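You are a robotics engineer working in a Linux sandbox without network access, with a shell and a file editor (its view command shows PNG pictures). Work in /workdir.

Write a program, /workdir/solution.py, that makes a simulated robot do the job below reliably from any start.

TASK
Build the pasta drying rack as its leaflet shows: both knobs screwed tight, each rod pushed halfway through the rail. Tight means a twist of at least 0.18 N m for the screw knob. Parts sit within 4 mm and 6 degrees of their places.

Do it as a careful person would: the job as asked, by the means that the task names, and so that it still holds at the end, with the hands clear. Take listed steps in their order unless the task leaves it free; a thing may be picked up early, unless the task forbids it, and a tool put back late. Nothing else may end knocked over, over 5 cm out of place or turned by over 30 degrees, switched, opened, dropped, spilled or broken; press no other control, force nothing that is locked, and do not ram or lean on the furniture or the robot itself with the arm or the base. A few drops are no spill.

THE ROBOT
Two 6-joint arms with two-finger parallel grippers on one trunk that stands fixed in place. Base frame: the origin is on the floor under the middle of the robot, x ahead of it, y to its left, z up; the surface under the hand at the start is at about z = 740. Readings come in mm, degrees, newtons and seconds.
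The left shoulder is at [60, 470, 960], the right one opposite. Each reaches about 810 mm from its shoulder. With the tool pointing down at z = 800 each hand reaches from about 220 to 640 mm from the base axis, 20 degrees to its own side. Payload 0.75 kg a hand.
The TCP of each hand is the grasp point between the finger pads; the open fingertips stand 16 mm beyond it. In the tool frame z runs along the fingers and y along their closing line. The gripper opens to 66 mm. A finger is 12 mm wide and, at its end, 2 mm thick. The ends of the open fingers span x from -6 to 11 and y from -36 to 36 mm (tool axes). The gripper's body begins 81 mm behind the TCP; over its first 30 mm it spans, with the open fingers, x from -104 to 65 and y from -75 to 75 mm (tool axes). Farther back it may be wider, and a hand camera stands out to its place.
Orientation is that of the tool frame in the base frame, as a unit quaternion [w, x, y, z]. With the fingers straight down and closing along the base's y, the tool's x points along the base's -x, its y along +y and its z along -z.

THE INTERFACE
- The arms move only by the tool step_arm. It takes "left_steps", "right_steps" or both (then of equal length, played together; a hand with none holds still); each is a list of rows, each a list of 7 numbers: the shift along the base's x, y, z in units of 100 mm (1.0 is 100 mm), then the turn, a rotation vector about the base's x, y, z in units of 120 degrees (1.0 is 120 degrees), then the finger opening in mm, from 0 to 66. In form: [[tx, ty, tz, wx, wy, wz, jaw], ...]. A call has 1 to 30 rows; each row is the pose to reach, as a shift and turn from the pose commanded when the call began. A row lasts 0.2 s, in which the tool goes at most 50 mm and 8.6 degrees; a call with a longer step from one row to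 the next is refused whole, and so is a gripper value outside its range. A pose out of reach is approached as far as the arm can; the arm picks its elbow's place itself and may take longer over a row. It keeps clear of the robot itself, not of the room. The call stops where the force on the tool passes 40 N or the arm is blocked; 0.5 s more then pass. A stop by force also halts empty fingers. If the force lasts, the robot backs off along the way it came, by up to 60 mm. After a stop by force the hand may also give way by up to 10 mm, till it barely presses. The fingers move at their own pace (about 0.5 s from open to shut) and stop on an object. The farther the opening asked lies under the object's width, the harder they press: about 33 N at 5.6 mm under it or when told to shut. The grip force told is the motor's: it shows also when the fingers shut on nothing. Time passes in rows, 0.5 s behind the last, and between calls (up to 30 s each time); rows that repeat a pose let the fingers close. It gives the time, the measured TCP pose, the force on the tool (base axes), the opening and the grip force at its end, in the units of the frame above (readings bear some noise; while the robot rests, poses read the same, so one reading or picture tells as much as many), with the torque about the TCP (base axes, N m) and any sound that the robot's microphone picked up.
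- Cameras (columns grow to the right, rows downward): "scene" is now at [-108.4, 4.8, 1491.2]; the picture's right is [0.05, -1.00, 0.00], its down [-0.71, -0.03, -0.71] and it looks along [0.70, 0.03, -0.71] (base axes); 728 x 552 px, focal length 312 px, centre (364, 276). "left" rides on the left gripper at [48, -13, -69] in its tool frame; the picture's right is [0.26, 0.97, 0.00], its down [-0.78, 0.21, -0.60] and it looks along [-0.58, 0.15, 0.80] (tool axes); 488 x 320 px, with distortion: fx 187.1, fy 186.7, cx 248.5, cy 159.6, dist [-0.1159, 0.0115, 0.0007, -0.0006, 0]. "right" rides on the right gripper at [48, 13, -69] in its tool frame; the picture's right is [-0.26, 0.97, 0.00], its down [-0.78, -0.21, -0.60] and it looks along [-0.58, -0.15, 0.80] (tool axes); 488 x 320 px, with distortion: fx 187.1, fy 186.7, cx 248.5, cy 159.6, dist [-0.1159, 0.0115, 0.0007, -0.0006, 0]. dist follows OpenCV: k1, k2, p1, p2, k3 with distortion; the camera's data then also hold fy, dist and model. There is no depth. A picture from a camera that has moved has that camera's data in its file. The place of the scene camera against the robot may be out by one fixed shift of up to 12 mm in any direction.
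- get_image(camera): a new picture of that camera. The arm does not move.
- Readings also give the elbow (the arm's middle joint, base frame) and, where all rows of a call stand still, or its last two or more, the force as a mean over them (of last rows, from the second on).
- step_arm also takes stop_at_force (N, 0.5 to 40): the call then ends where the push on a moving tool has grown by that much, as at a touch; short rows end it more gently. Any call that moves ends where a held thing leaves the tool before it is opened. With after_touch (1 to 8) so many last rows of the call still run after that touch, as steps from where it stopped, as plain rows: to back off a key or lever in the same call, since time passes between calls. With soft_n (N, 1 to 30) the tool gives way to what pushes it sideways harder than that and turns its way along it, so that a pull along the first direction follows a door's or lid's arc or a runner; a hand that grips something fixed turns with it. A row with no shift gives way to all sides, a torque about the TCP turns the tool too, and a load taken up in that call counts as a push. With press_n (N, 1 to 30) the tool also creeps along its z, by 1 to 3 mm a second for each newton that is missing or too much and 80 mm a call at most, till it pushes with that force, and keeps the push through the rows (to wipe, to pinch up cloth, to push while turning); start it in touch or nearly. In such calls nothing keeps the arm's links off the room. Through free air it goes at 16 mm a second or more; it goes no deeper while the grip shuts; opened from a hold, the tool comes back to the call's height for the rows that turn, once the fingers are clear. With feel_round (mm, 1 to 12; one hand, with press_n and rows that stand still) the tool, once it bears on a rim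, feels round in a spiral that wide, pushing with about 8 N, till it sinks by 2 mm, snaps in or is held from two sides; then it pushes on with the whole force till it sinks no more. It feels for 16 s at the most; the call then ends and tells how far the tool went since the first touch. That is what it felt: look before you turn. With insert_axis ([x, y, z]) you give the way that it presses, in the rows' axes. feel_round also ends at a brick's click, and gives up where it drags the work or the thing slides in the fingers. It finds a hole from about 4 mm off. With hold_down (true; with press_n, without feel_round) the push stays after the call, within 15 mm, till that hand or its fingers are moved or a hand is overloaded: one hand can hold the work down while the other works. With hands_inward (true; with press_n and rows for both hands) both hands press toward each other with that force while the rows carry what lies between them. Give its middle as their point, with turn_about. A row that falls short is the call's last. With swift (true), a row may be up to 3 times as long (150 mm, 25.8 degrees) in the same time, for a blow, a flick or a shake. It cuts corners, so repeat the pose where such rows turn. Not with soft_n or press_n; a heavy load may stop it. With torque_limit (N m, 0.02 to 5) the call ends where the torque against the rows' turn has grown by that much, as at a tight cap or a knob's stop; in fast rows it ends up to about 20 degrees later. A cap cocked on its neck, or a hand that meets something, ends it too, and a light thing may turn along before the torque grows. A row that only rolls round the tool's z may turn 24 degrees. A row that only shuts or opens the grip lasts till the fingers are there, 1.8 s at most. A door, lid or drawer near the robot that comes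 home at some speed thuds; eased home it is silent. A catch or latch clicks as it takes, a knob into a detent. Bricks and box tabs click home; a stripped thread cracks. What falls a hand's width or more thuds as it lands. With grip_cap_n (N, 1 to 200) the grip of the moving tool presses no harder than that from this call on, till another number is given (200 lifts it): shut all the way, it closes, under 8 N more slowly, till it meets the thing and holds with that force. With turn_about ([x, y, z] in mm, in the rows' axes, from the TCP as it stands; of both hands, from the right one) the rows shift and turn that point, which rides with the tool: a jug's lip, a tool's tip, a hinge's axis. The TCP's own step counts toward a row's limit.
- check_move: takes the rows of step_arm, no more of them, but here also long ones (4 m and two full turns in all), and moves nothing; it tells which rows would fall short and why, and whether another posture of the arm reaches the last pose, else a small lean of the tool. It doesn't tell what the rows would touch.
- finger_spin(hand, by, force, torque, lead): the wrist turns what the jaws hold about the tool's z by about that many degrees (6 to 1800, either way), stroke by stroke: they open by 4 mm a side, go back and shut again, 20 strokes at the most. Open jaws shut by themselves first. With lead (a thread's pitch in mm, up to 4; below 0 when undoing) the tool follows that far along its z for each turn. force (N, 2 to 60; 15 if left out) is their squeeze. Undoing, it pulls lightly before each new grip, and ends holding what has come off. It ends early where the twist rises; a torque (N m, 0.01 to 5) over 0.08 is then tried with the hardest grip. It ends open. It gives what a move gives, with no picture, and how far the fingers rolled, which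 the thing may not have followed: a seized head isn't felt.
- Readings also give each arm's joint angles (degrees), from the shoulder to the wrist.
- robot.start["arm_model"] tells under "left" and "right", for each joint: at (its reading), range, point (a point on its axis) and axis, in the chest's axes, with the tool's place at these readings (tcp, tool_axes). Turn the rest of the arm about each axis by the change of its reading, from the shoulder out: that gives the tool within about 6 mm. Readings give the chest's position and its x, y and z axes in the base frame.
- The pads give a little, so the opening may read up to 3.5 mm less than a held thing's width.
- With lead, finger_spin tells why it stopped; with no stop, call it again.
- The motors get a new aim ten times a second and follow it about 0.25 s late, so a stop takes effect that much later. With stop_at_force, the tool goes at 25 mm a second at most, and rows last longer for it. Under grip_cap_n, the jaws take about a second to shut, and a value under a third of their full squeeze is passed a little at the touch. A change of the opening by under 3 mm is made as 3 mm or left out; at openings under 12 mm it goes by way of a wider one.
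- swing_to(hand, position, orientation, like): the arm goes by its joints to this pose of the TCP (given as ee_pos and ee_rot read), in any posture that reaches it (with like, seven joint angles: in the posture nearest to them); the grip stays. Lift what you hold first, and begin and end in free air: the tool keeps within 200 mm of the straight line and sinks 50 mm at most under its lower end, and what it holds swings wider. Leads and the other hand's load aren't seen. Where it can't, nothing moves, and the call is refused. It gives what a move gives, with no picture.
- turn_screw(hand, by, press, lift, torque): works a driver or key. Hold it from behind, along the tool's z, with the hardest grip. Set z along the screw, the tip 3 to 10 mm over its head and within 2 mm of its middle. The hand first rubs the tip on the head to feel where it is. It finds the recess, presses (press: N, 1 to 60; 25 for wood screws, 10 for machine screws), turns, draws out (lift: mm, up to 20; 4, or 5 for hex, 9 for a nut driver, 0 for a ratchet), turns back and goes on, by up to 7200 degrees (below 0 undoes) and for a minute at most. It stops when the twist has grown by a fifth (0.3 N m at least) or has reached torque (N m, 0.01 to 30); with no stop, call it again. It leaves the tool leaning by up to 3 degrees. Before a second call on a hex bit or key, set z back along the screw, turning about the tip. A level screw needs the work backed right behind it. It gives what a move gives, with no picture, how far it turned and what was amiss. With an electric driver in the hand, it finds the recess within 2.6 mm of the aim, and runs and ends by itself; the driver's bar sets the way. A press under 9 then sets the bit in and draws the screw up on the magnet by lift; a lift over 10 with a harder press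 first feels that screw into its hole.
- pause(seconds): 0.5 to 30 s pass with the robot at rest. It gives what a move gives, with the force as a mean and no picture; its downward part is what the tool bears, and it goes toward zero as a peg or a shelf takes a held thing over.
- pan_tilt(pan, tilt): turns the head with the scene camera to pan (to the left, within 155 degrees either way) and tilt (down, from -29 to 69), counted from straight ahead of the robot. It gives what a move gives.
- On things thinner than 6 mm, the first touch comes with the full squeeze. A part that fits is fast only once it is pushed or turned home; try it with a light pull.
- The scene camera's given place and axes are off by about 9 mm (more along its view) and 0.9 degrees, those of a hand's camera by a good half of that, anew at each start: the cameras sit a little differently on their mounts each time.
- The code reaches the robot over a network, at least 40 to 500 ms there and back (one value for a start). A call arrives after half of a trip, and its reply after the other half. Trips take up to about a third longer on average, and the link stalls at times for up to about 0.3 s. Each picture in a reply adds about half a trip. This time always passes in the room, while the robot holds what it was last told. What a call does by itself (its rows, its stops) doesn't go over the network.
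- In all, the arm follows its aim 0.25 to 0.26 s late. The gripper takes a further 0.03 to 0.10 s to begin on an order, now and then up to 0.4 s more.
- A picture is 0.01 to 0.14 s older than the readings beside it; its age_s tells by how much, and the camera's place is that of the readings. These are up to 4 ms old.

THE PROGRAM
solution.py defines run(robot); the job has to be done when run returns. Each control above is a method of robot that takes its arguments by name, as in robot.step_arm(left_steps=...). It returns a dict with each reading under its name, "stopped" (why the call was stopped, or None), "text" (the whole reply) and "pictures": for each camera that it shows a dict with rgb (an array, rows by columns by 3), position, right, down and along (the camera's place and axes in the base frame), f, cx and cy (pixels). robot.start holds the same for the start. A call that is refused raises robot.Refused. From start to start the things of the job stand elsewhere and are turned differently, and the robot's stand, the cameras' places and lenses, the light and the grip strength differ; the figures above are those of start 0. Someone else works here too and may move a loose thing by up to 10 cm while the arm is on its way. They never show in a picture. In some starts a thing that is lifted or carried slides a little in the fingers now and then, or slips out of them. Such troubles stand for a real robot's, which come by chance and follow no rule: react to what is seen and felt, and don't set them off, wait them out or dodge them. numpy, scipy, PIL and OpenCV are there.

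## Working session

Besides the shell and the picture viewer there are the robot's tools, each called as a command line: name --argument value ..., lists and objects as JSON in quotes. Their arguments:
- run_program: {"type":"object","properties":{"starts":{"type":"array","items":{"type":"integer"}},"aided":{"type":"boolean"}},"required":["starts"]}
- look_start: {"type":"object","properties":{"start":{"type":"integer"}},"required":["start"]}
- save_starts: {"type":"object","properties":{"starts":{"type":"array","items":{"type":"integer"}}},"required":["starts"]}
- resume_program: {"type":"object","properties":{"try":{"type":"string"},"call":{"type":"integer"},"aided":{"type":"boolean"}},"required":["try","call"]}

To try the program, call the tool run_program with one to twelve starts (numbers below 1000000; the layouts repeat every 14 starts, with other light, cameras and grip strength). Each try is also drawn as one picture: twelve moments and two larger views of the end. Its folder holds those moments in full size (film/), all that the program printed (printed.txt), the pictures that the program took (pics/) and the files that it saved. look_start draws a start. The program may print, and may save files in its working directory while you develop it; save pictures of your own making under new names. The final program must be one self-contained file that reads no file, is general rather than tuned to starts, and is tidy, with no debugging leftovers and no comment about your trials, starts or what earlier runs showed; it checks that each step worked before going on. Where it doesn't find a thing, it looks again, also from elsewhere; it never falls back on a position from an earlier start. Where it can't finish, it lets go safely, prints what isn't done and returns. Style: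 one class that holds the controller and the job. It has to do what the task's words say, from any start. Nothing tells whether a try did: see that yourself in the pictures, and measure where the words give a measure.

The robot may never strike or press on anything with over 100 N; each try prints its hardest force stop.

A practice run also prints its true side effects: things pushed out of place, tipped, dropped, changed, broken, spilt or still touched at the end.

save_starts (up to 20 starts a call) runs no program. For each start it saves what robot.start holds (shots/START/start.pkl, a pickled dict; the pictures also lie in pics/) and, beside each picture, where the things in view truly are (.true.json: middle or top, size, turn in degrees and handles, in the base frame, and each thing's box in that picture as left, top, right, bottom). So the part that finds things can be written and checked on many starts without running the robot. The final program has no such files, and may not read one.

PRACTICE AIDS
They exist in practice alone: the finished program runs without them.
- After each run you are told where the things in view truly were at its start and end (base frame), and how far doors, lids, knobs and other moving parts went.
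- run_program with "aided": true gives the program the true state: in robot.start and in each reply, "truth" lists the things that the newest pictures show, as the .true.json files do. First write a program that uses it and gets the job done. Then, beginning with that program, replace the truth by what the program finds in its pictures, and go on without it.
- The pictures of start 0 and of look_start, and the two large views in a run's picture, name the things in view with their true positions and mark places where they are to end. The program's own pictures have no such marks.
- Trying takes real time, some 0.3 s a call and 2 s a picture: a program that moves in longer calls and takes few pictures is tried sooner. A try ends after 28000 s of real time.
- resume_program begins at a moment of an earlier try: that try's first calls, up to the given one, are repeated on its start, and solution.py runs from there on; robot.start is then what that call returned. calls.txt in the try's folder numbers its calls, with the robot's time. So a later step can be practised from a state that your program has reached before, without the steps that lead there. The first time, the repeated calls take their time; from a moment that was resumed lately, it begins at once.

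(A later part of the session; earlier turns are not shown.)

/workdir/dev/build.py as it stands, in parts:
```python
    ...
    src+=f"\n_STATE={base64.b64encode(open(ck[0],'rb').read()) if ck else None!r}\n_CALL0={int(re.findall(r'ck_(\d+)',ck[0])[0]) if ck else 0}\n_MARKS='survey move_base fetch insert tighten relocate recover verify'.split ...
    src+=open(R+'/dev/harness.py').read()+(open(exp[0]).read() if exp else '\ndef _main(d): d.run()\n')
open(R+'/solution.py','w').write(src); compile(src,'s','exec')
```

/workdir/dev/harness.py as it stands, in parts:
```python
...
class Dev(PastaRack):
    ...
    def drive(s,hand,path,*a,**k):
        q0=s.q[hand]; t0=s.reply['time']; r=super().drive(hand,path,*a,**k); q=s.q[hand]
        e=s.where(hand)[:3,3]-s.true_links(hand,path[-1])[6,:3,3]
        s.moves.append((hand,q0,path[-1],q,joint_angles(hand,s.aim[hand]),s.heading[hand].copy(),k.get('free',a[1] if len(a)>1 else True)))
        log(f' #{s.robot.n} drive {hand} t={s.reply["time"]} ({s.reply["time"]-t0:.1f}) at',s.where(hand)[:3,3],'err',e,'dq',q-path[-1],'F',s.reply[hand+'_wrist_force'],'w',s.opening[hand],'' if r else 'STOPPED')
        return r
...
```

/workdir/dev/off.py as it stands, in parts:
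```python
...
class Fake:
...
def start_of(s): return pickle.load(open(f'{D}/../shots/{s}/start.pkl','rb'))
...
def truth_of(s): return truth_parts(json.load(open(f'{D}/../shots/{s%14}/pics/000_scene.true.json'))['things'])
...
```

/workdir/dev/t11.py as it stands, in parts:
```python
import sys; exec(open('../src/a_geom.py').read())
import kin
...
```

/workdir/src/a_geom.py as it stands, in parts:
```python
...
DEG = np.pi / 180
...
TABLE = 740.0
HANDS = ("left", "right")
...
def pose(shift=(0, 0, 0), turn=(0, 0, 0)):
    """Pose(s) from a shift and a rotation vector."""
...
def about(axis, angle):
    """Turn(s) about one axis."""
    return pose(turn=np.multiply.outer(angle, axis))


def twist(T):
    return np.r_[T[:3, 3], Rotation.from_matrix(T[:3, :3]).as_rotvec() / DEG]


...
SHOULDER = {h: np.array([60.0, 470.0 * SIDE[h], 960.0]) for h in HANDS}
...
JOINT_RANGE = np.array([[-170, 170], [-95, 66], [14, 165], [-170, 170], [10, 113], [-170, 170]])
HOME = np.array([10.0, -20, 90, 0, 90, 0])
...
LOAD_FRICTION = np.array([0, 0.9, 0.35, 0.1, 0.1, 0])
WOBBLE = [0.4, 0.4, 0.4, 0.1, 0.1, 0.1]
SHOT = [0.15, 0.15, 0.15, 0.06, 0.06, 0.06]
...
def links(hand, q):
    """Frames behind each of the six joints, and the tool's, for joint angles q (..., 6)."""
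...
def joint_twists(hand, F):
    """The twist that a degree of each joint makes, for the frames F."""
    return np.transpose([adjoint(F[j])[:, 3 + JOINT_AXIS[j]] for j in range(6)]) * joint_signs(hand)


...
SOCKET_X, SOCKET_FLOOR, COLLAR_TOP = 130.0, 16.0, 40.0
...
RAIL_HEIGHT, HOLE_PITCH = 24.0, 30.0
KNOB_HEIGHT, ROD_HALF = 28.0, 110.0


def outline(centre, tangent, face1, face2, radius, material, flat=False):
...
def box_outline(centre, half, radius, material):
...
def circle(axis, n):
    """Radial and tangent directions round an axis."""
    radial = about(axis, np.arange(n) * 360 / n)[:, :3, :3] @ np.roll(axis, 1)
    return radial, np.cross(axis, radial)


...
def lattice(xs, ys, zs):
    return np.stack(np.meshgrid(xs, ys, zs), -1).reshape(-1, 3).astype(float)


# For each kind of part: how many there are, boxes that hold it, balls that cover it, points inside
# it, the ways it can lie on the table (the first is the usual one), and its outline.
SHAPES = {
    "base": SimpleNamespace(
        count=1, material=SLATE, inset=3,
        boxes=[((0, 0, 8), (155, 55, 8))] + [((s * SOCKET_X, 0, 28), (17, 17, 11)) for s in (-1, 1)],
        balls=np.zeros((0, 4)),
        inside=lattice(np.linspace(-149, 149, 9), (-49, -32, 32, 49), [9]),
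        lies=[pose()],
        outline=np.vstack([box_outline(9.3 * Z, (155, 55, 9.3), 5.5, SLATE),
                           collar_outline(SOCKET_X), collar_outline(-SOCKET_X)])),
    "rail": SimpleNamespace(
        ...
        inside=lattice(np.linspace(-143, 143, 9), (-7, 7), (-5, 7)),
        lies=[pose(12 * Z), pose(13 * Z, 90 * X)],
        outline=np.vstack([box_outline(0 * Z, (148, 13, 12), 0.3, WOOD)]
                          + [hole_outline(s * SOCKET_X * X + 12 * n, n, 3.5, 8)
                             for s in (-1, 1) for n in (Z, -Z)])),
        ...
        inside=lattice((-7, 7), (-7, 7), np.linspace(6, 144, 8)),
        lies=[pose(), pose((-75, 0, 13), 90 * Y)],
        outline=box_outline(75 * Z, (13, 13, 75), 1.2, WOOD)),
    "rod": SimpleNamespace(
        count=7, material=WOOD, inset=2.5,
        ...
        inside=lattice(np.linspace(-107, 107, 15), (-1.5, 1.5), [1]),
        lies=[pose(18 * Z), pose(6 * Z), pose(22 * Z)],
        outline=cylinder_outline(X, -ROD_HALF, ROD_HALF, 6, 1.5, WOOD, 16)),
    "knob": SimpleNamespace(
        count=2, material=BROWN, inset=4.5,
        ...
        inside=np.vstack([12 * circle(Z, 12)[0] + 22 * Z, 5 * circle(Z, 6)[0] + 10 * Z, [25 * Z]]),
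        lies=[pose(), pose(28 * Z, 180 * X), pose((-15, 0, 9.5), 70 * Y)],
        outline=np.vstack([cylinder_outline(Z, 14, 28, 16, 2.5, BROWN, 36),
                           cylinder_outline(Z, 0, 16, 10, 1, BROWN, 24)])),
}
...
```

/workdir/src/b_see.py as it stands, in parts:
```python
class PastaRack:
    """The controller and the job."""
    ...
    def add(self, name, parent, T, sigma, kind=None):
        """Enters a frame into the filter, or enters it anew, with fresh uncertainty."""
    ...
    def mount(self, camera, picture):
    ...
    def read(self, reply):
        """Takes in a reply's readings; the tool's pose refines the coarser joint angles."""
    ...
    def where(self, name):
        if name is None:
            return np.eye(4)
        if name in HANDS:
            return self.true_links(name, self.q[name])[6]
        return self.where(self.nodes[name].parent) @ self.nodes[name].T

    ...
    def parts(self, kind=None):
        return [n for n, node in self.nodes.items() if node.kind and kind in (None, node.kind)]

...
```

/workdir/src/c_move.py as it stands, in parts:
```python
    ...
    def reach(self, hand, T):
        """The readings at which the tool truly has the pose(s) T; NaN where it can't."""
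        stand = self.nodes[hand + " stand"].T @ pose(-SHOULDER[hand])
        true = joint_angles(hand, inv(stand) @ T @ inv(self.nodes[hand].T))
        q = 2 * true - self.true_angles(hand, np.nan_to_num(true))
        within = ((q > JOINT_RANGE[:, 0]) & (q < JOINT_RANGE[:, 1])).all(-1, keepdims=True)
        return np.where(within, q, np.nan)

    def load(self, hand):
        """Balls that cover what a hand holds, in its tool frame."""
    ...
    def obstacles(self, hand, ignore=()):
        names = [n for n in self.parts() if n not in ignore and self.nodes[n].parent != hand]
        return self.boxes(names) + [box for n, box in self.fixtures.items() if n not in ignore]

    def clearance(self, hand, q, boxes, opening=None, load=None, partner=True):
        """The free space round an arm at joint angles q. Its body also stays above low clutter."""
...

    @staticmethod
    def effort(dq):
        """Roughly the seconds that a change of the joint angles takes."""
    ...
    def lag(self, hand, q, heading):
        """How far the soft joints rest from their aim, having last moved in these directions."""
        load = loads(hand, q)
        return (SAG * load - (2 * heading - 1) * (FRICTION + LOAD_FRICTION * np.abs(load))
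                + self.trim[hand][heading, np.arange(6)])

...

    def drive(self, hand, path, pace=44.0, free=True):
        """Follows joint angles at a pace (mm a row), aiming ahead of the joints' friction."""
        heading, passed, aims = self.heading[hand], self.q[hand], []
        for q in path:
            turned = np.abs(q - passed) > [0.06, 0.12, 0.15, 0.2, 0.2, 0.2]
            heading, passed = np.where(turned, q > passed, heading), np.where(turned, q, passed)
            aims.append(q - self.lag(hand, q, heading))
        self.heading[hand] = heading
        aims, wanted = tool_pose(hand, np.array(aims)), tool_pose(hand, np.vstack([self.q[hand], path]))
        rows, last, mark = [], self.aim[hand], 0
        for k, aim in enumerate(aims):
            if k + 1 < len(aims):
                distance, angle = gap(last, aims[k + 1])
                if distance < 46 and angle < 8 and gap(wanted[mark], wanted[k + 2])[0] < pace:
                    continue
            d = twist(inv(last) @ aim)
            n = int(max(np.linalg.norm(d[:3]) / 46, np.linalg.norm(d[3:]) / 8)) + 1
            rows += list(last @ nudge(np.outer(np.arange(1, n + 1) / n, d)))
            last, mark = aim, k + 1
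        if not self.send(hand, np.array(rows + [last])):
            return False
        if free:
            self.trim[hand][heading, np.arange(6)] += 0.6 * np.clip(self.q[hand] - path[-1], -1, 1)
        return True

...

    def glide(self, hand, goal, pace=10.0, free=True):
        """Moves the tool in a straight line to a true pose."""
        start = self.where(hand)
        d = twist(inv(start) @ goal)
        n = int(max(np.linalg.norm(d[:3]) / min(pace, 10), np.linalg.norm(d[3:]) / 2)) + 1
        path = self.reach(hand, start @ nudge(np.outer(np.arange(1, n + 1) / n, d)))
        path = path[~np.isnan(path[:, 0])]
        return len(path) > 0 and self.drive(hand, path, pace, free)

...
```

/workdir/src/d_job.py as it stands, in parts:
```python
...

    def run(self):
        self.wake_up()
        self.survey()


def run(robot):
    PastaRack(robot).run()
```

View /workdir/runs/008_start0/film.png

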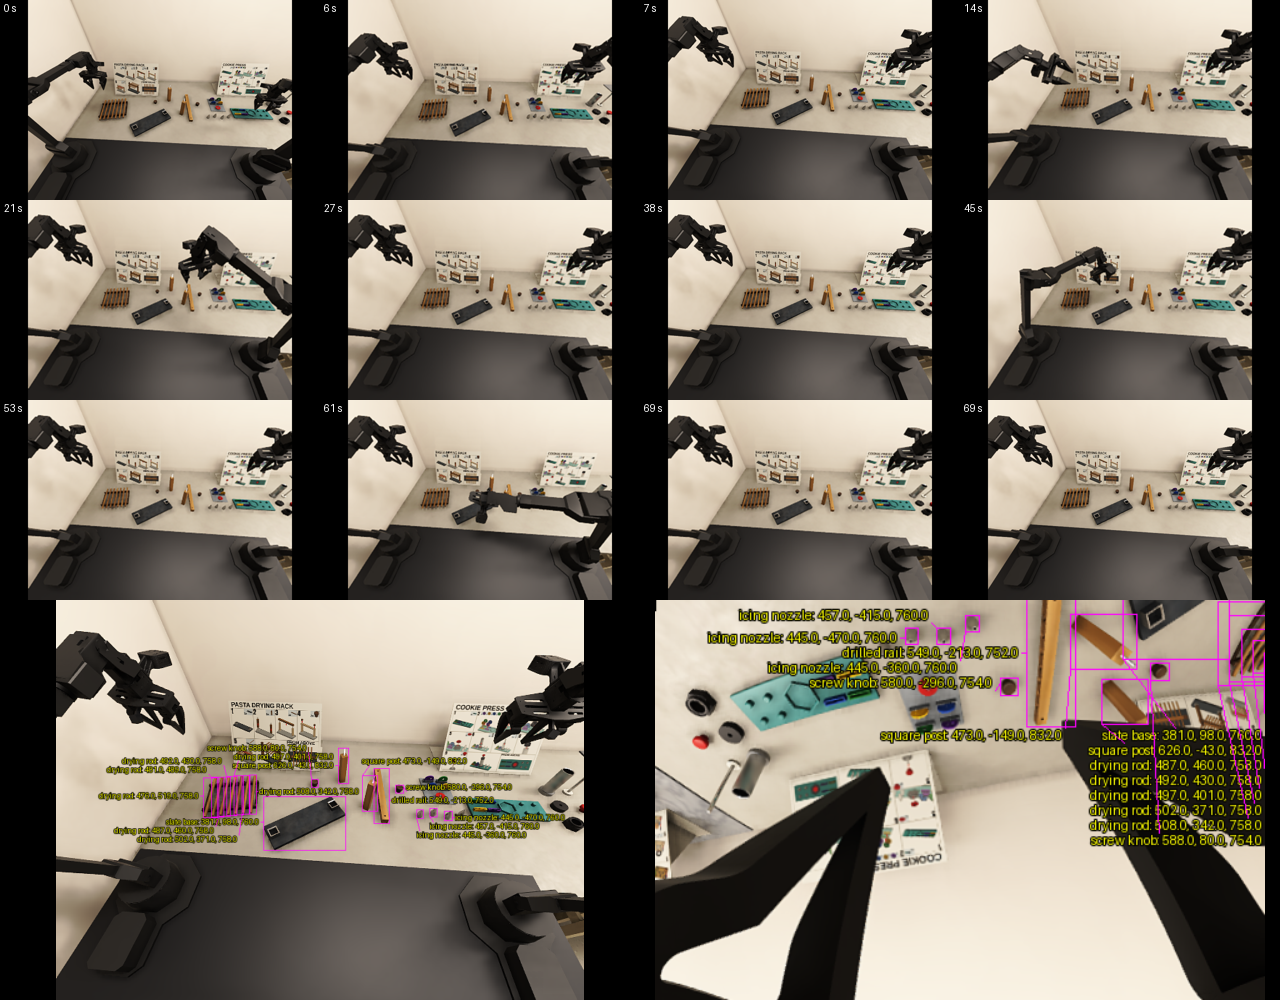

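```bash
cd /workdir; cat > dev/tab2.py <<'E'
exec(open('/workdir/dev/off.py').read())
for s in range(14):
    t=truth_of(s); f=lambda k:[tuple(int(round(v)) for v in twist(T)[[0,1,5]]) for kk,T in t if kk==k]
    r=np.array(f('rod'))
    print(s,'base',*f('base'),'posts',*f('post'),'rail',*f('rail'),'knobs',*[k[:2] for k in f('knob')],'rods',r[:,:2].mean(0).round(),r[0,2])
E
python3 dev/tab2.py; ls runs/008_start0 runs/008_start0/film
```

```text
0 base (381, 98, 124) posts (473, -149, -120) (626, -43, -69) rail (549, -213, -179) knobs (580, -296) (588, 80) rods [492. 430.] 10
1 base (463, 88, 156) posts (703, -42, -110) (541, -119, -89) rail (637, -245, 178) knobs (365, -157) (483, -140) rods [408. 378.] -36
2 base (473, -69, 176) posts (579, -178, -87) (698, -142, -91) rail (671, -256, -4) knobs (424, 46) (324, -195) rods [412. 368.] 19
3 base (562, 112, -3) posts (575, -182, -95) (673, -115, -114) rail (666, -366, -29) knobs (440, -116) (386, -11) rods [574. 346.] 36
4 base (429, 209, 179) posts (554, -115, -128) (723, -77, -102) rail (644, -297, -164) knobs (333, -202) (616, -168) rods [485. 400.] 3
5 base (554, -66, -16) posts (641, -197, -88) (711, -238, -82) rail (585, -329, -174) knobs (484, -210) (588, -233) rods [497. 204.] 18
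6 base (455, 109, -87) posts (559, -82, -119) (729, -121, -108) rail (626, -276, 27) knobs (561, 189) (616, 121) rods [524. 446.] -15
7 base (374, 171, -93) posts (483, -61, -120) (713, 98, -83) rail (447, -162, -11) knobs (500, 34) (507, 263) rods [481. 465.] 3
8 base (608, 33, -60) posts (527, -194, -123) (662, -240, -123) rail (553, -326, 6) knobs (404, -95) (392, -1) rods [472. 357.] -36
9 base (449, 97, 97) posts (642, -37, -100) (701, -69, -90) rail (521, -214, -1) knobs (518, -335) (617, -114) rods [505. 398.] -2
10 base (553, 3, 180) posts (449, -108, -113) (710, -131, -124) rail (587, -253, 176) knobs (298, -79) (569, 145) rods [434. 426.] 12
11 base (474, 68, 121) posts (547, -131, -87) (653, -128, -62) rail (493, -279, -5) knobs (431, -163) (626, -186) rods [511. 391.] 25
12 base (486, -13, 30) posts (489, -200, -82) (655, -230, -125) rail (590, -289, 4) knobs (590, -424) (455, -355) rods [426. 320.] 9
13 base (598, 16, -90) posts (511, -246, -53) (744, -167, -119) rail (718, -315, -2) knobs (426, 47) (313, -178) rods [522. 339.] -2
runs/008_start0:
calls.txt
ck_33.pkl
ck_5.pkl
film
film.png
fit_006.pkl
fit_007.pkl
fit_009.pkl
fit_011.pkl
fit_013.pkl
fit_015.pkl
fit_017.pkl
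fit_019.pkl
fit_021.pkl
fit_023.pkl
fit_025.pkl
fit_028.pkl
fit_030.pkl
fit_032.pkl
log.txt
moves.pkl
ph_006.pkl
ph_007.pkl
ph_009.pkl
ph_011.pkl
ph_013.pkl
ph_015.pkl
ph_017.pkl
ph_019.pkl
ph_021.pkl
ph_023.pkl
ph_025.pkl
ph_028.pkl
ph_030.pkl
ph_032.pkl
pics
printed.txt
solution.py

runs/008_start0/film:
00_0s.png
01_6s.png
02_7s.png
03_14s.png
04_21s.png
05_27s.png
06_38s.png
07_45s.png
08_53s.png
09_61s.png
10_69s.png
11_69s.png
```

```bash
cd /workdir && ls runs/006* runs/007* runs/005_start0 runs/004* | head -60; cat dev/t15.py | head -30; sed -n 1,60p runs/007_start0/solution.py 2>/dev/null | head -80
```

```text
runs/004_start0:
calls.txt
film
film.png
log.pkl
pics
printed.txt
solution.py

runs/005_start0:
calls.txt
film
film.png
log.pkl
pics
printed.txt
solution.py

runs/006_start0:
calls.txt
film
film.png
fine.pkl
log.pkl
pics
printed.txt
solution.py

runs/006_start11:
calls.txt
film
film.png
fine.pkl
log.pkl
pics
printed.txt
solution.py

runs/006_start2:
calls.txt
film
film.png
fine.pkl
log.pkl
pics
printed.txt
solution.py

runs/006_start7:
calls.txt
film
film.png
fine.pkl
log.pkl
pics
printed.txt
solution.py

runs/007_start0:
calls.txt
from off import *
cols={'wood':[],'rod':[],'knob':[],'base':[],'table':[]}
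for s in (0,7,11):
    L=pickle.load(open(f'../runs/005_start{s}/log.pkl','rb')); f=Fake(start_of(s)); c=PastaRack(f); c.nodes,c.P=pickle.load(open(f'state{s}.pkl','rb')); c.errors={h:c.nodes[h+' joints'] for h in HANDS}
    rng=np.random.default_rng(0); ws=[]
    for l in L[:33]:
        c.read(l['r']); f.pic=l['pic']; v=c.photo(l['cam']); rgb=l['pic']['rgb'].astype(float)
        def get(P,skip):
            Q=carry(inv(v.T),P); ok=in_picture(v.lens,Q)&~hidden(P,v.T[:3,3],c.boxes([n for n in c.parts() if n!=skip],5),v.balls+[0,0,0,3])
            uv=project(v.lens,Q[ok]).round().astype(int); return rgb[uv[:,1],uv[:,0]]
        t=get(np.c_[rng.uniform(250,750,400),rng.uniform(-300,300,400),np.full(400,740)],None)
        w=np.median(t[t.mean(1)>np.median(t.mean(1))],0); ws.append(w); cols['table'].append(t/w)
        for n in c.parts():
            k=c.nodes[n].kind; ce,h=SHAPES[k].boxes[0]; m={'rod':3.5,'knob':7,'base':6}.get(k,4)
            P=carry(c.where(n),ce+rng.uniform(-1,1,(25,3))*np.maximum(np.array(h)-m,0))
            if np.linalg.norm(P[0]-v.T[:3,3])>600 and l['cam']!='scene': continue
            cols[k if k in cols else 'wood'].append(get(P,n)/w)
    print(s,np.array(ws).round(0)[[0,3,6,9,12,16,19,22,25,28,32]].tolist())
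im=np.full((800,1800,3),255,np.uint8)
for k,col in (('table',(150,150,150)),('wood',(255,120,0)),('rod',(255,0,0)),('base',(0,0,255)),('knob',(0,150,0))):
    x=np.vstack(cols[k]); x=x[rng.permutation(len(x))[:2500]]; r,g,b=x.T; li=x.mean(1); y=(g-b)/(3*li+.1); rd=(r-g)/(3*li+.1)
    print(k,len(x),'light',np.percentile(li,[1,10,50,90,99]),'yellow',np.percentile(y,[1,10,50,90,99]),'red',np.percentile(rd,[1,10,50,90,99]))
    for a,b_,l_ in zip(y,rd,li):
        cv2.circle(im,(int(150+a*2000),int(650-b_*2000)),1,col,-1); cv2.circle(im,(int(1050+a*2000),int(780-l_*600)),1,col,-1)
for t in np.arange(0,.31,.05):
    cv2.line(im,(int(150+t*2000),0),(int(150+t*2000),800),(0,0,0)); cv2.line(im,(int(1050+t*2000),0),(int(1050+t*2000),800),(0,0,0)); cv2.line(im,(0,int(650-t*2000)),(880,int(650-t*2000)),(0,0,0))
for t in np.arange(0,1.3,.2): cv2.line(im,(900,int(780-t*600)),(1800,int(780-t*600)),(0,0,0))
grid([im],1,'m.png')
import numpy as np
from scipy.spatial.transform import Rotation as Rot
def rv(v): return Rot.from_rotvec(np.radians(v)).as_matrix()
def torv(R): return np.degrees(Rot.from_matrix(R).as_rotvec())
def q2R(q): return Rot.from_quat([q[1],q[2],q[3],q[0]]).as_matrix()
def R2q(R):
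    q=Rot.from_matrix(R).as_quat(); return [float(q[3]),float(q[0]),float(q[1]),float(q[2])]
DOWN=np.diag([-1.,1,-1])
def down(yaw=0,pitch=0): return rv([0,0,yaw])@rv([0,-pitch,0])@DOWN
LT=199.7
T0=np.array([[0,0,1.],[0,1,0],[-1,0,0]])  # tool axes when pointing +x
def fk(h,q,jac=False):
    s=1 if h=='right' else -1
    p=np.array([60,-470.*s,960]); R=np.eye(3); P=[];A=[]
    for ax,off,a in (([0,0,s],[0,0,0],q[0]),([0,1,0],[0,0,0],q[1]),([0,1,0],[59.55,0,300],q[2]-90),([s,0,0],[200,0,0],q[3]),([0,1,0],[100,0,0],q[4]),([s,0,0],[0,0,0],q[5])):
        p=p+R@np.array(off,float); P.append(p); A.append(R@np.array(ax,float)); R=R@rv(np.array(ax,float)*a)
    p=p+R@np.array([LT,0,0]); R=R@T0
    if not jac: return p,R
    J=np.array([np.r_[np.cross(a,p-o)*np.pi/180,a] for a,o in zip(A,P)]).T
    return p,R,J,P
def ik(h,p,R,q0):
    q=np.array(q0,float)
    for i in range(30):
        a,b,J,_=fk(h,q,True); e=np.r_[p-a,torv(R@b.T)]
        if np.abs(e).max()<1e-5: break
        d=np.linalg.lstsq(J,e,rcond=None)[0]; q+=d*min(1,20/np.abs(d).max())
    return q
def qr(r,h): return np.delete(np.array(r[h+'_joint angles']),2)
import pickle
def ik0(h,p,R):
    s=1 if h=='right' else -1
    w=np.array(p,float)-R[:,2]*LT-[60,-470*s,960]
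    r=np.hypot(w[0],w[1]); d=np.hypot(r,w[2]); a=np.hypot(59.55,300)
    if d>a+300-4: return None
    q1=np.degrees(np.arctan2(w[1],w[0]))*s
    sh=np.degrees(np.arctan2(w[2],r)+np.arccos((a*a+d*d-300**2)/(2*a*d)))
    q2=90-sh-11.227; q3=180-np.degrees(np.arccos((a*a+300**2-d*d)/(2*a*300)))+11.227
    M=(rv([0,0,q1*s])@rv([0,q2+q3-90,0])).T@R@T0.T
    e=Rot.from_matrix(M).as_euler('XYX',degrees=True)
    return np.array([q1,q2,q3,e[0]*s,e[1],e[2]*s])
class C:
    def __init__(s,robot):
        s.r=robot; s.last=robot.start
        s.cmd={h:[np.array(robot.start[h+'_ee_pos'],float),q2R(robot.start[h+'_ee_rot'])] for h in('left','right')}
        s.jaw={h:66. for h in('left','right')}
        s.log=[]
    def pose(s,h): return np.array(s.last[h+'_ee_pos']),q2R(s.last[h+'_ee_rot'])
    def move(s,h,p=None,R=None,jaw=None,step=40,rot=8,hold=0,**kw):
        p0,R0=s.cmd[h]
        p=p0 if p is None else np.array(p,float); R=R0 if R is None else R
        if jaw is not None: s.jaw[h]=jaw
        w=torv(R@R0.T); d=p-p0
        n=int(max(1,np.ceil(np.linalg.norm(d)/step),np.ceil(np.linalg.norm(w)/rot)))
        ts=list(np.arange(1,n+1)/n)+[1.]*hold; t0=0
        while ts:
            c,ts=ts[:30],ts[30:]
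            rows=[[*(d*(t-t0)/100),*(w*(t-t0)/120),s.jaw[h]] for t in c]
            s.last=s.r.step_arm(**{h+'_steps':[[float(x) for x in r] for r in rows]},**kw)
            t0=c[-1]
            if s.last['stopped']: print('STOP',s.last['stopped']); break
```

```bash
cd /workdir && python3 - <<'E'
import re
p='src/a_geom.py'; s=open(p).read()
s=s.replace('''# For each kind of part: how many there are, boxes that hold it, balls that cover it, points inside
# it, the ways it can lie on the table (the first is the usual one), and its outline.
''','''def grips(frames, point, tilts):
    """Tool poses that pinch at a point of each frame, closing along its y, tilted from its -z."""
    tools = pose(point) @ about(Y, 180.0 - np.array(tilts)) @ pose(-9 * Z)
    return (frames[:, None] @ tools).reshape(-1, 4, 4)


def turns(axis, n):
    return about(axis, np.arange(n) * 360 / n)


# For each kind of part: how many there are, boxes that hold it, balls that cover it, points inside
# it, the ways it can lie on the table (the first is the usual one), the ways to hold it, and its
# outline.
''')
s=s.replace('''        lies=[pose()],
        outline=np.vstack([box_outline(9.3''','''        lies=[pose()],
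        width=35, opening=56, grips=grips(turns(Z, 4), 33 * Z, range(0, 51, 10)),
        outline=np.vstack([box_outline(9.3''')
s=s.replace('''        lies=[pose(12 * Z), pose(13 * Z, 90 * X)],
''','''        lies=[pose(12 * Z), pose(13 * Z, 90 * X)],
        width=26, opening=46, grips=grips(turns(Z, 2), (-15, 0, 2), range(-30, 51, 10)),
''')
s=s.replace('''        lies=[pose(), pose((-75, 0, 13), 90 * Y)],
''','''        lies=[pose(), pose((-75, 0, 13), 90 * Y)],
        width=26, opening=50, grips=grips(turns(Z, 4), 126 * Z, range(-30, 81, 10)),
''')
s=s.replace('''        lies=[pose(18 * Z), pose(6 * Z), pose(22 * Z)],
''','''        lies=[pose(18 * Z), pose(6 * Z), pose(22 * Z)],
        width=12, opening=22, grips=grips(turns(Z, 2), (-45, 0, -2), range(0, 41, 5)),
''')
s=s.replace('''pose((-15, 0, 9.5), 70 * Y)],
''','''pose((-15, 0, 9.5), 70 * Y)],
        width=32, opening=52, grips=grips(turns(Z, 24), 22 * Z, range(0, 46, 15)),
''')
s=s.replace("radial = about(axis, np.arange(n) * 360 / n)[:, :3, :3]","radial = turns(axis, n)[:, :3, :3]")
s=s.replace('''def turns(axis, n):
    return about(axis, np.arange(n) * 360 / n)


# For each''','# For each')
s=s.replace('''def twist(T):''','''def turns(axis, n):
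    return about(axis, np.arange(n) * 360 / n)


def twist(T):''')
s=s.replace('''WOBBLE = [''','''STIFFNESS = np.array([2.0, 3.0, 3.0, 0.5, 1.0, 0.5])
WOBBLE = [''')
open(p,'w').write(s)

p='src/c_move.py'; s=open(p).read()
s=s.replace('''def drive(self, hand, path, pace=44.0, free=True):
        """Follows joint angles at a pace (mm a row), aiming ahead of the joints' friction."""''','''def drive(self, hand, path, pace=44.0, push=None):
        """Follows joint angles at a pace (mm a row), aiming ahead of the joints' friction.

        A move in touch with something is given a push: the force that the tool is to exert.
        """''')
s=s.replace('''            aims.append(q - self.lag(hand, q, heading))
''','''            aims.append(q - self.lag(hand, q, heading))
            if push is not None:
                F = links(hand, q)
                torque = np.r_[push, DEG * np.cross(F[6, :3, 3], push)] @ joint_twists(hand, F)
                aims[-1] += torque / DEG / 1000 / STIFFNESS
''')
s=s.replace("        if free:\n","        if push is None:\n")
s=s.replace("def glide(self, hand, goal, pace=10.0, free=True):","def glide(self, hand, goal, pace=10.0, push=None):")
s=s.replace("self.drive(hand, path, pace, free)","self.drive(hand, path, pace, push)")
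s=s.replace('''    @staticmethod
    def effort(dq):''','''    def strain(self, hand, poses, opening, ignore=()):
        """How awkward each of these tool poses is; infinite out of reach or without room."""
        q = self.reach(hand, poses)
        cost, ok = np.full(poses.shape[:-2], np.inf), ~np.isnan(q[..., 0])
        q = q[ok]
        if len(q):
            boxes = self.obstacles(hand, ignore)
            free = np.concatenate([self.clearance(hand, some, boxes, opening, partner=False)
                                   for some in np.array_split(q, len(q) // 500 + 1)])
            limit = np.minimum(q - JOINT_RANGE[:, 0], JOINT_RANGE[:, 1] - q)
            cost[ok] = np.where(free < -1, np.inf, (np.maximum(1 - limit / [20, 10, 35, 20, 25, 20], 0)**2).sum(1) * 4
                                + (q[:, 3] / 90)**2 + np.maximum(1 - free / 6, 0))
        return cost

    @staticmethod
    def effort(dq):''')
open(p,'w').write(s)

p='dev/harness.py'; s=open(p).read()
s=s.replace("s.heading[hand].copy(),k.get('free',a[1] if len(a)>1 else True)))","s.heading[hand].copy(),k.get('push',a[1] if len(a)>1 else None) is None,np.r_[s.reply[hand+'_wrist_force'],s.reply[hand+'_wrist_torque']]))")
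open(p,'w').write(s)
E
cat > src/e_base.py <<'E'

    # ------------------------------------------------------------ making room for the work

    def room(self, ignore):
        """A function that tells how far places on the table (x + iy) are from anything on it."""
        cells = lattice(np.arange(100, 900, 4), np.arange(-500, 600, 4), [TABLE + 5])
        taken = np.zeros(len(cells), bool)
        for T, half in self.obstacles(None, ignore):
            local = np.abs((cells - T[:3, 3]) @ T[:3, :3])
            taken |= (local < half + 2 + 200 * (np.abs(T[2, :3]) > 0.9)).all(1)
        field = 4 * cv2.distanceTransform((~taken).reshape(275, 200).astype(np.uint8), cv2.DIST_L2, 5)
        return lambda z: field[np.clip((z.imag + 502) // 4, 0, 274).astype(int),
                               np.clip((z.real - 98) // 4, 0, 199).astype(int)]

    def drag_plans(self, ignore):
        """Ways to drag the base to where both arms can work, the best first.

        A stroke moves one socket; the base follows like a trailer. Each plan is a cost and a list
        of strokes, and each stroke is the socket and the poses (centre, direction) it leads through.
        """
        room, T = self.room(ignore), self.where("base 1")
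        posts = np.array([complex(*self.where(n)[:2, 3]) for n in self.parts("post")])
        discs = np.array([-100, -50, 0, 50, 100, 145 + 45j, 145 - 45j, -145 + 45j, -145 - 45j])
        radii = np.array([58] * 5 + [12] * 4)
        ends = np.repeat([-1, 1], 16)[:, None]
        pull = np.tile(np.exp(2j * np.pi * (np.arange(16) + 1e-4) / 16), 2)[:, None]
        bend = ends * pull.imag / (SOCKET_X + TRAIL)
        spin = np.exp(1j * bend * np.arange(20, 221, 20))
        shift = (pull.real / (1j * bend) + ends * TRAIL) * (spin - 1)

        def space(z, u):
            return (room(z[..., None] + u[..., None] * discs) - radii).min(-1)

        def unfit(z, u):
            skew = np.angle(-u * u, deg=True) / 2 - BENCH_SKEW
            return (((z - BENCH).real / 20)**2 + ((z - BENCH).imag / 25)**2 + (skew / 7)**2
                    + (np.maximum(35 - space(z, u), 0) / 15)**2)

        z, u = np.array([complex(*T[:2, 3])]), np.array([complex(*T[:2, 0])])
        cost, trails, plans = np.zeros(1), [[]], [(unfit(z, u)[0], [])]
        for _ in range(6):
            zs, us = z[:, None, None] + u[:, None, None] * shift, u[:, None, None] * spin
            free = space(zs, us) > np.minimum(space(z, u) - 3, 14)[:, None, None]
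            sockets = np.concatenate([zs[..., :1] * 0 + (z[:, None, None] + u[:, None, None] * ends * SOCKET_X),
                                      zs + us * ends * SOCKET_X], -1)
            roomy = (np.abs(sockets[..., None] - posts) > 90).all(-1)
            near = [np.cumprod(roomy & (np.abs(sockets - complex(*SHOULDER[h][:2])) < 700), -1) for h in HANDS]
            options = np.argwhere(np.cumprod(free, -1) * np.maximum(*near)[..., 1:])
            i, j, k = options.T
            spent = cost[i] + 2 + (k + 1) * (0.05 + 0.15 * np.maximum(-ends * pull.real, 0)[j, 0])
            z, u = zs[i, j, k], us[i, j, k]
            total = spent + unfit(z, u)
            order = np.argsort(total)
            cell = z.real // 16 + 100 * (z.imag // 16) + 1e4 * (np.angle(u * u, deg=True) // 14)
            first = np.sort(np.unique(cell[order], return_index=True)[1])
            keep = order[np.r_[first[:300], self.rng.permutation(first[300:])[:900]].astype(int)]
            trails = [trails[a] + [(ends[b, 0], zs[a, b, :c + 1].copy(), us[a, b, :c + 1].copy())]
                      for a, b, c in options[keep]]
            plans += zip(total[keep], trails[:60])
            z, u, cost = z[keep], u[keep], spent[keep]
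            if not len(keep) or cost.min() + 2 > min(plan[0] for plan in plans):
                break
        return sorted(plans, key=lambda plan: plan[0])
E
python3 - <<'E'
p='/workdir/src/d_job.py'; s=open(p).read()
i=s.index('\n    def run(self):')
open('/workdir/src/z_run.py','w').write(s[i:]); open(p,'w').write(s[:i])
p='/workdir/src/a_geom.py'; s=open(p).read()
s=s.replace('KNOB_HEIGHT, ROD_HALF = 28.0, 110.0\n','KNOB_HEIGHT, ROD_HALF = 28.0, 110.0\nBENCH, BENCH_SKEW, TRAIL = 360 + 25j, -10.0, 140.0\n')
open(p,'w').write(s)
p='/workdir/src/c_move.py'; s=open(p).read()
s=s.replace("names = [n for n in self.parts() if n not in ignore and self.nodes[n].parent != hand]","names = [n for n in self.parts() if n not in ignore and not (hand and self.nodes[n].parent == hand)]")
open(p,'w').write(s)
E
cat >> dev/off.py <<'E'
def world(s):
    c=PastaRack(Fake(start_of(s)))
    for h in HANDS: c.mount(h,c.robot.start['pictures'][h]); c.q[h]=HOME.copy()
    cnt={}
    for k,T in truth_of(s):
        cnt[k]=cnt.get(k,0)+1; c.add(f'{k} {cnt[k]}',None,T,[.5]*6,k)
    rods=np.array([c.where(n) for n in c.parts('rod')])
    c.fixtures["rod rest"] = (pose(rods[:, :3, 3].mean(0) - 9 * Z - rods[0, :3, 3]) @ rods[0], np.array([78, 112, 9]))
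    return c
def load_state(path):
    c=PastaRack.__new__(PastaRack); c.__dict__.update(pickle.load(open(path,'rb'))); return c
E
cat > dev/t16.py <<'E'
from off import *
for s in range(14):
    c=world(s)
    for ign in (['base 1'],['base 1','knob 1','knob 2']):
        t=time.time(); pl=c.drag_plans(ign); cost,st=pl[0]
        print(s,len(ign),'%.1fs cost %.1f'%(time.time()-t,cost),[(int(e),int(z[-1].real),int(z[-1].imag),int(np.angle(u[-1],deg=True))%180) for e,z,u in st])
E
cd dev && python3 t16.py
```

```text
0 1 0.1s cost 4.7 [(-1, 328, 16, 92), (1, 359, 14, 79)]
0 3 0.1s cost 4.7 [(-1, 328, 16, 92), (1, 359, 14, 79)]
1 1 0.8s cost 8.9 [(1, 364, 176, 144), (-1, 323, 50, 101), (1, 364, 53, 84)]
1 3 0.4s cost 7.4 [(-1, 416, 71, 140), (-1, 328, 22, 97), (1, 369, 21, 80)]
2 1 0.8s cost 17.9 [(1, 362, -94, 6), (1, 370, -33, 160), (-1, 337, -85, 134), (1, 325, 40, 110), (-1, 294, 2, 95), (1, 323, 24, 83)]
2 3 0.4s cost 7.0 [(1, 443, 59, 132), (-1, 338, 22, 86)]
3 1 1.0s cost 22.0 [(-1, 362, 122, 178), (-1, 411, 221, 131), (1, 305, 189, 84), (1, 285, 10, 84), (-1, 304, 36, 78)]
3 3 0.4s cost 7.3 [(-1, 431, -1, 30), (1, 352, 62, 72), (-1, 359, 31, 78)]
4 1 0.4s cost 7.2 [(1, 388, 83, 43), (-1, 347, 114, 64), (1, 363, 21, 82)]
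4 3 0.4s cost 7.2 [(1, 388, 83, 43), (-1, 347, 114, 64), (1, 363, 21, 82)]
5 1 1.0s cost 16.4 [(-1, 421, -70, 176), (-1, 392, 9, 148), (1, 301, -53, 102), (-1, 325, 5, 90)]
5 3 1.2s cost 16.9 [(-1, 438, -32, 165), (1, 385, -107, 126), (-1, 384, -28, 111), (1, 330, 0, 92)]
6 1 0.1s cost 4.8 [(1, 391, 18, 72), (-1, 371, 22, 81)]
6 3 0.1s cost 4.8 [(1, 391, 18, 72), (-1, 371, 22, 81)]
7 1 0.0s cost 5.9 [(1, 367, 51, 88)]
7 3 0.0s cost 5.9 [(1, 367, 51, 88)]
8 1 0.9s cost 24.7 [(-1, 559, 33, 136), (-1, 387, 110, 152), (-1, 346, 196, 134), (1, 321, 177, 122), (1, 262, 157, 96), (-1, 305, 55, 75)]
8 3 0.6s cost 9.3 [(-1, 544, -46, 163), (-1, 470, 75, 136), (1, 367, 33, 89)]
9 1 0.1s cost 4.6 [(-1, 369, -20, 69), (1, 359, 25, 78)]
9 3 0.1s cost 4.6 [(-1, 369, -20, 69), (1, 359, 25, 78)]
10 1 0.9s cost 19.1 [(1, 444, 36, 170), (1, 423, 142, 134), (-1, 351, 104, 101), (1, 391, 75, 85)]
10 3 0.6s cost 9.0 [(1, 428, 122, 146), (-1, 296, 130, 103), (1, 358, 19, 79)]
11 1 0.0s cost 4.9 [(1, 443, 119, 121), (-1, 355, 21, 77)]
11 3 0.0s cost 4.8 [(1, 443, 119, 121), (-1, 365, 27, 81)]
12 1 0.1s cost 5.5 [(-1, 445, -52, 34), (1, 351, 5, 81)]
12 3 0.1s cost 5.5 [(-1, 445, -52, 34), (1, 351, 5, 81)]
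13 1 1.0s cost 38.6 [(1, 624, -74, 99), (-1, 529, -132, 145), (-1, 366, -86, 160), (-1, 357, -26, 140), (1, 335, -47, 128), (-1, 332, 31, 113)]
13 3 0.1s cost 6.0 [(-1, 484, 55, 130), (1, 377, 24, 83)]
```

```bash
cd /workdir && cat > src/f_hand.py <<'E'

    # ------------------------------------------------------------ handling parts

    def choose(self, name, hands, grips, places, stand_off, place_costs=0.0):
        """The best hand, grip and place for taking a part to one of these places, or None."""
        opening, options = SHAPES[self.nodes[name].kind].opening, []
        tools = self.where(name) @ grips
        for hand in hands:
            pick = (self.strain(hand, tools, opening) + self.strain(hand, tools @ pose(-40 * Z), opening)
                    + 1 + tools[:, 2, 2])
            good = [k for k in np.argsort(pick)[:30] if pick[k] < np.inf]
            ends = places[:, None] @ grips[good]
            total = (pick[good] + np.reshape(place_costs, (-1, 1)) + self.strain(hand, ends, opening, [name])
                     + self.strain(hand, pose(stand_off) @ ends, opening, [name]))
            if np.isfinite(total).any():
                place, k = np.unravel_index(total.argmin(), total.shape)
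                options.append(SimpleNamespace(cost=total.min(), hand=hand, grip=grips[good[k]], place=place))
        return min(options, key=lambda option: option.cost, default=None)
E
cat > dev/t17.py <<'E'
from off import *
def show(o,T): 
    if o is None: return 'NONE'
    t=T@o.grip; return f'{o.hand[0]} c{o.cost:.1f} tilt{np.degrees(np.arccos(-t[2,2])):.0f} q{c.reach(o.hand,t).round()}'
for s in range(14):
    c=world(s); B=pose([360,25,740],80*Z); c.nodes['base 1'].T=B
    print('==',s)
    for n in ('post 1','post 2'):
        out=[]
        for e in (1,-1):
            pl=B@pose([e*130,0,16])@turns(Z,4)
            out.append(show(c.choose(n,HANDS,SHAPES['post'].grips,pl,45*Z),c.where(n)))
        print(n,c.where(n)[:2,3],*out,sep=' | ')
    for n,e in (('post 1',1),('post 2',-1)): c.nodes[n].T=B@pose([e*130,0,16])
    print('rail',show(c.choose('rail 1',HANDS,SHAPES['rail'].grips,B@pose(178*Z)@turns(Z,2),50*Z),c.where('rail 1')))
    c.nodes['rail 1'].T=B@pose(178*Z)
    out=[]
    for n in ('knob 1','knob 2'):
        for e in (1,-1):
            g=SHAPES['knob'].grips; o=c.choose(n,HANDS,g[g[:,2,2]<-.99],B@pose([e*130,0,190])@turns(Z,12),30*Z); out.append(o and f'{o.hand[0]}{o.cost:.1f}')
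    print('knobs',out)
    out=[]
    rods=sorted(c.parts('rod'),key=lambda n:c.where(n)[1,3])
    for k,n in enumerate(rods):
        g=SHAPES['rod'].grips; R=c.where('rail 1'); best=None
        for flip in (0,1):
            gg=g[flip*9:flip*9+9]
            pl=R@pose((k-3)*30*X)@about(Z,-90)@about(X,np.arange(-30,31,5.))@about(Z,180*flip)
            o=c.choose(n,['left'],gg,pl,135*R[:3,1])
            if o and(best is None or o.cost<best.cost): best=o; bp=pl[o.place]
        out.append(best and f'{best.cost:.1f}/t{np.degrees(np.arccos(-(c.where(n)@best.grip)[2,2])):.0f}/r{best.place*5-30}')
        if best: c.nodes[n].T=bp
    print('rods',out)
E
cd dev && time python3 t17.py
```

```text
== 0
post 1 | [ 473. -149.] | r c1.2 tilt40 q[ 53.  36.  82. -45.  64. 104.] | r c0.0 tilt0 q[  38.   39.   67.   -0.   74. -112.]
post 2 | [626. -43.] | r c1.1 tilt40 q[ 41.  57.  41. -18.  44.  28.] | r c1.1 tilt40 q[ 41.  57.  41. -18.  44.  28.]
rail r c0.0 tilt10 q[30. 46. 78. -7. 48. 33.]
knobs [None, 'r0.0', None, None]
rods [None, None, None, None, None, None, None]
== 1
post 1 | [703. -42.] | NONE | NONE
post 2 | [ 541. -119.] | r c1.2 tilt40 q[ 24.  44.  68.  44.  59. -87.] | r c0.1 tilt10 q[  38.   50.   47.   -6.   75. -142.]
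rail r c0.1 tilt20 q[ 25.  53.  65. -13.  45.  35.]
knobs [None, 'r1.5', None, 'r0.0']
rods [None, None, None, None, None, None, None]
== 2
post 1 | [ 579. -178.] | r c1.2 tilt40 q[ 17.  48.  59.  42.  68. -91.] | r c0.0 tilt10 q[31. 49. 48. -5. 74. 29.]
post 2 | [ 698. -142.] | NONE | NONE
rail r c0.4 tilt30 q[ 24.  55.  65. -24.  36.  45.]
knobs [None, None, None, 'r0.1']
rods [None, None, None, None, None, None, None]
== 3
post 1 | [ 575. -182.] | r c1.2 tilt40 q[ 17.  43.  69.  44.  59. -88.] | r c0.0 tilt10 q[  31.   48.   50.   -6.   74. -142.]
post 2 | [ 673. -115.] | NONE | NONE
rail r c0.2 tilt20 q[ 15.  55.  61. -18.  51.  54.]
knobs [None, 'r0.0', None, None]
rods [None, None, None, None, None, None, None]
== 4
post 1 | [ 554. -115.] | r c1.9 tilt40 q[ 31.  35.  85.  31.  26. -45.] | r c0.1 tilt20 q[ 34.  43.  61.   7.  57. -21.]
post 2 | [723. -77.] | NONE | NONE
rail r c0.0 tilt10 q[17. 56. 57. -0. 57.  1.]
knobs [None, 'r0.0', None, None]
rods [None, None, None, None, None, None, None]
== 5
post 1 | [ 641. -197.] | r c1.0 tilt40 q[ 31.  42.  71. -33.  35.  51.] | r c0.5 tilt30 q[ 29.  46.  59. -18.  49.  36.]
post 2 | [ 711. -238.] | NONE | NONE
rail r c0.0 tilt10 q[16. 44. 82. -2. 44. 12.]
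knobs [None, 'r0.0', None, 'r1.1']
rods [None, None, None, None, None, None, None]
== 6
post 1 | [559. -82.] | r c1.0 tilt40 q[ 32.  40.  75.  34.  34. -52.] | r c0.1 tilt20 q[ 35.  51.  47.  10.  64. -29.]
post 2 | [ 729. -121.] | NONE | NONE
rail r c0.0 tilt10 q[ 18.  54.  62.   2.  54. -10.]
knobs ['l0.5', None, None, None]
rods [None, None, None, None, None, None, None]
== 7
post 1 | [483. -61.] | l c0.9 tilt30 q[ 55.  57.  38. -15.  58.  30.] | r c0.0 tilt10 q[ 43.  46.  54.   3.  70. -18.]
post 2 | [713.  98.] | NONE | NONE
rail r c0.0 tilt10 q[  34.   50.   69.    8.   68. -138.]
knobs [None, None, 'l0.0', None]
rods [None, None, None, None, None, None, None]
== 8
post 1 | [ 527. -194.] | r c1.2 tilt40 q[ 45.  38.  79. -45.  62.  99.] | r c0.0 tilt0 q[  31.   43.   59.   -0.   78. -116.]
post 2 | [ 662. -240.] | r c1.1 tilt40 q[ 13.  46.  63.  38.  47. -65.] | r c0.5 tilt30 q[ 15.  50.  51.  23.  58. -51.]
rail r c0.0 tilt10 q[17. 39. 91. -3. 40. 14.]
knobs [None, None, None, None]
rods [None, None, None, None, None, None, None]
== 9
post 1 | [642. -37.] | NONE | NONE
post 2 | [701. -69.] | NONE | NONE
rail r c0.0 tilt10 q[32. 42. 85. -8. 44. 38.]
knobs [None, 'r0.0', None, None]
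rods [None, None, None, None, None, None, None]
== 10
post 1 | [ 449. -108.] | r c1.2 tilt40 q[ 57.  37.  81. -45.  63. 102.] | r c0.0 tilt0 q[  43.   41.   64.   -0.   76. -114.]
post 2 | [ 710. -131.] | r c6.0 tilt60 q[ 19.  61.  44.  61.  37. -75.] | r c3.9 tilt60 q[ 19.  61.  44.  61.  37. -75.]
rail r c0.0 tilt10 q[25. 49. 71. -6. 51. 32.]
knobs [None, None, None, None]
rods [None, None, None, None, None, None, None]
== 11
post 1 | [ 547. -131.] | r c1.2 tilt40 q[ 23.  45.  66.  43.  62. -89.] | r c0.0 tilt10 q[  37.   49.   49.   -6.   74. -145.]
post 2 | [ 653. -128.] | NONE | r c0.6 tilt30 q[30. 56. 40. -1. 54.  3.]
rail r c0.0 tilt10 q[ 27.  34. 101.  -9.  36.  39.]
knobs [None, 'r0.0', None, None]
rods [None, None, None, None, None, None, None]
== 12
post 1 | [ 489. -200.] | r c1.3 tilt40 q[  17.   33.   89.   46.   61. -105.] | r c0.0 tilt0 q[32. 35. 73.  0. 71. 24.]
post 2 | [ 655. -230.] | r c1.1 tilt40 q[ 14.  45.  66.  38.  44. -63.] | r c0.5 tilt30 q[ 16.  49.  54.  23.  55. -48.]
rail r c0.0 tilt10 q[20. 47. 76. -4. 48. 19.]
knobs [None, 'r-0.0', None, 'r-0.0']
rods [None, None, None, None, None, None, None]
== 13
post 1 | [ 511. -246.] | r c1.2 tilt40 q[ 42.  37.  80. -42.  73. 111.] | r c0.0 tilt0 q[ 26.  35.  74.  -0.  71. -11.]
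post 2 | [ 744. -167.] | NONE | NONE
rail r c0.8 tilt30 q[ 16.  60.  55. -15.  38.  28.]
knobs [None, None, None, 'r1.3']
rods [None, None, None, None, None, None, None]
real	0m3.086s
user	0m3.221s
sys	0m0.037s
```

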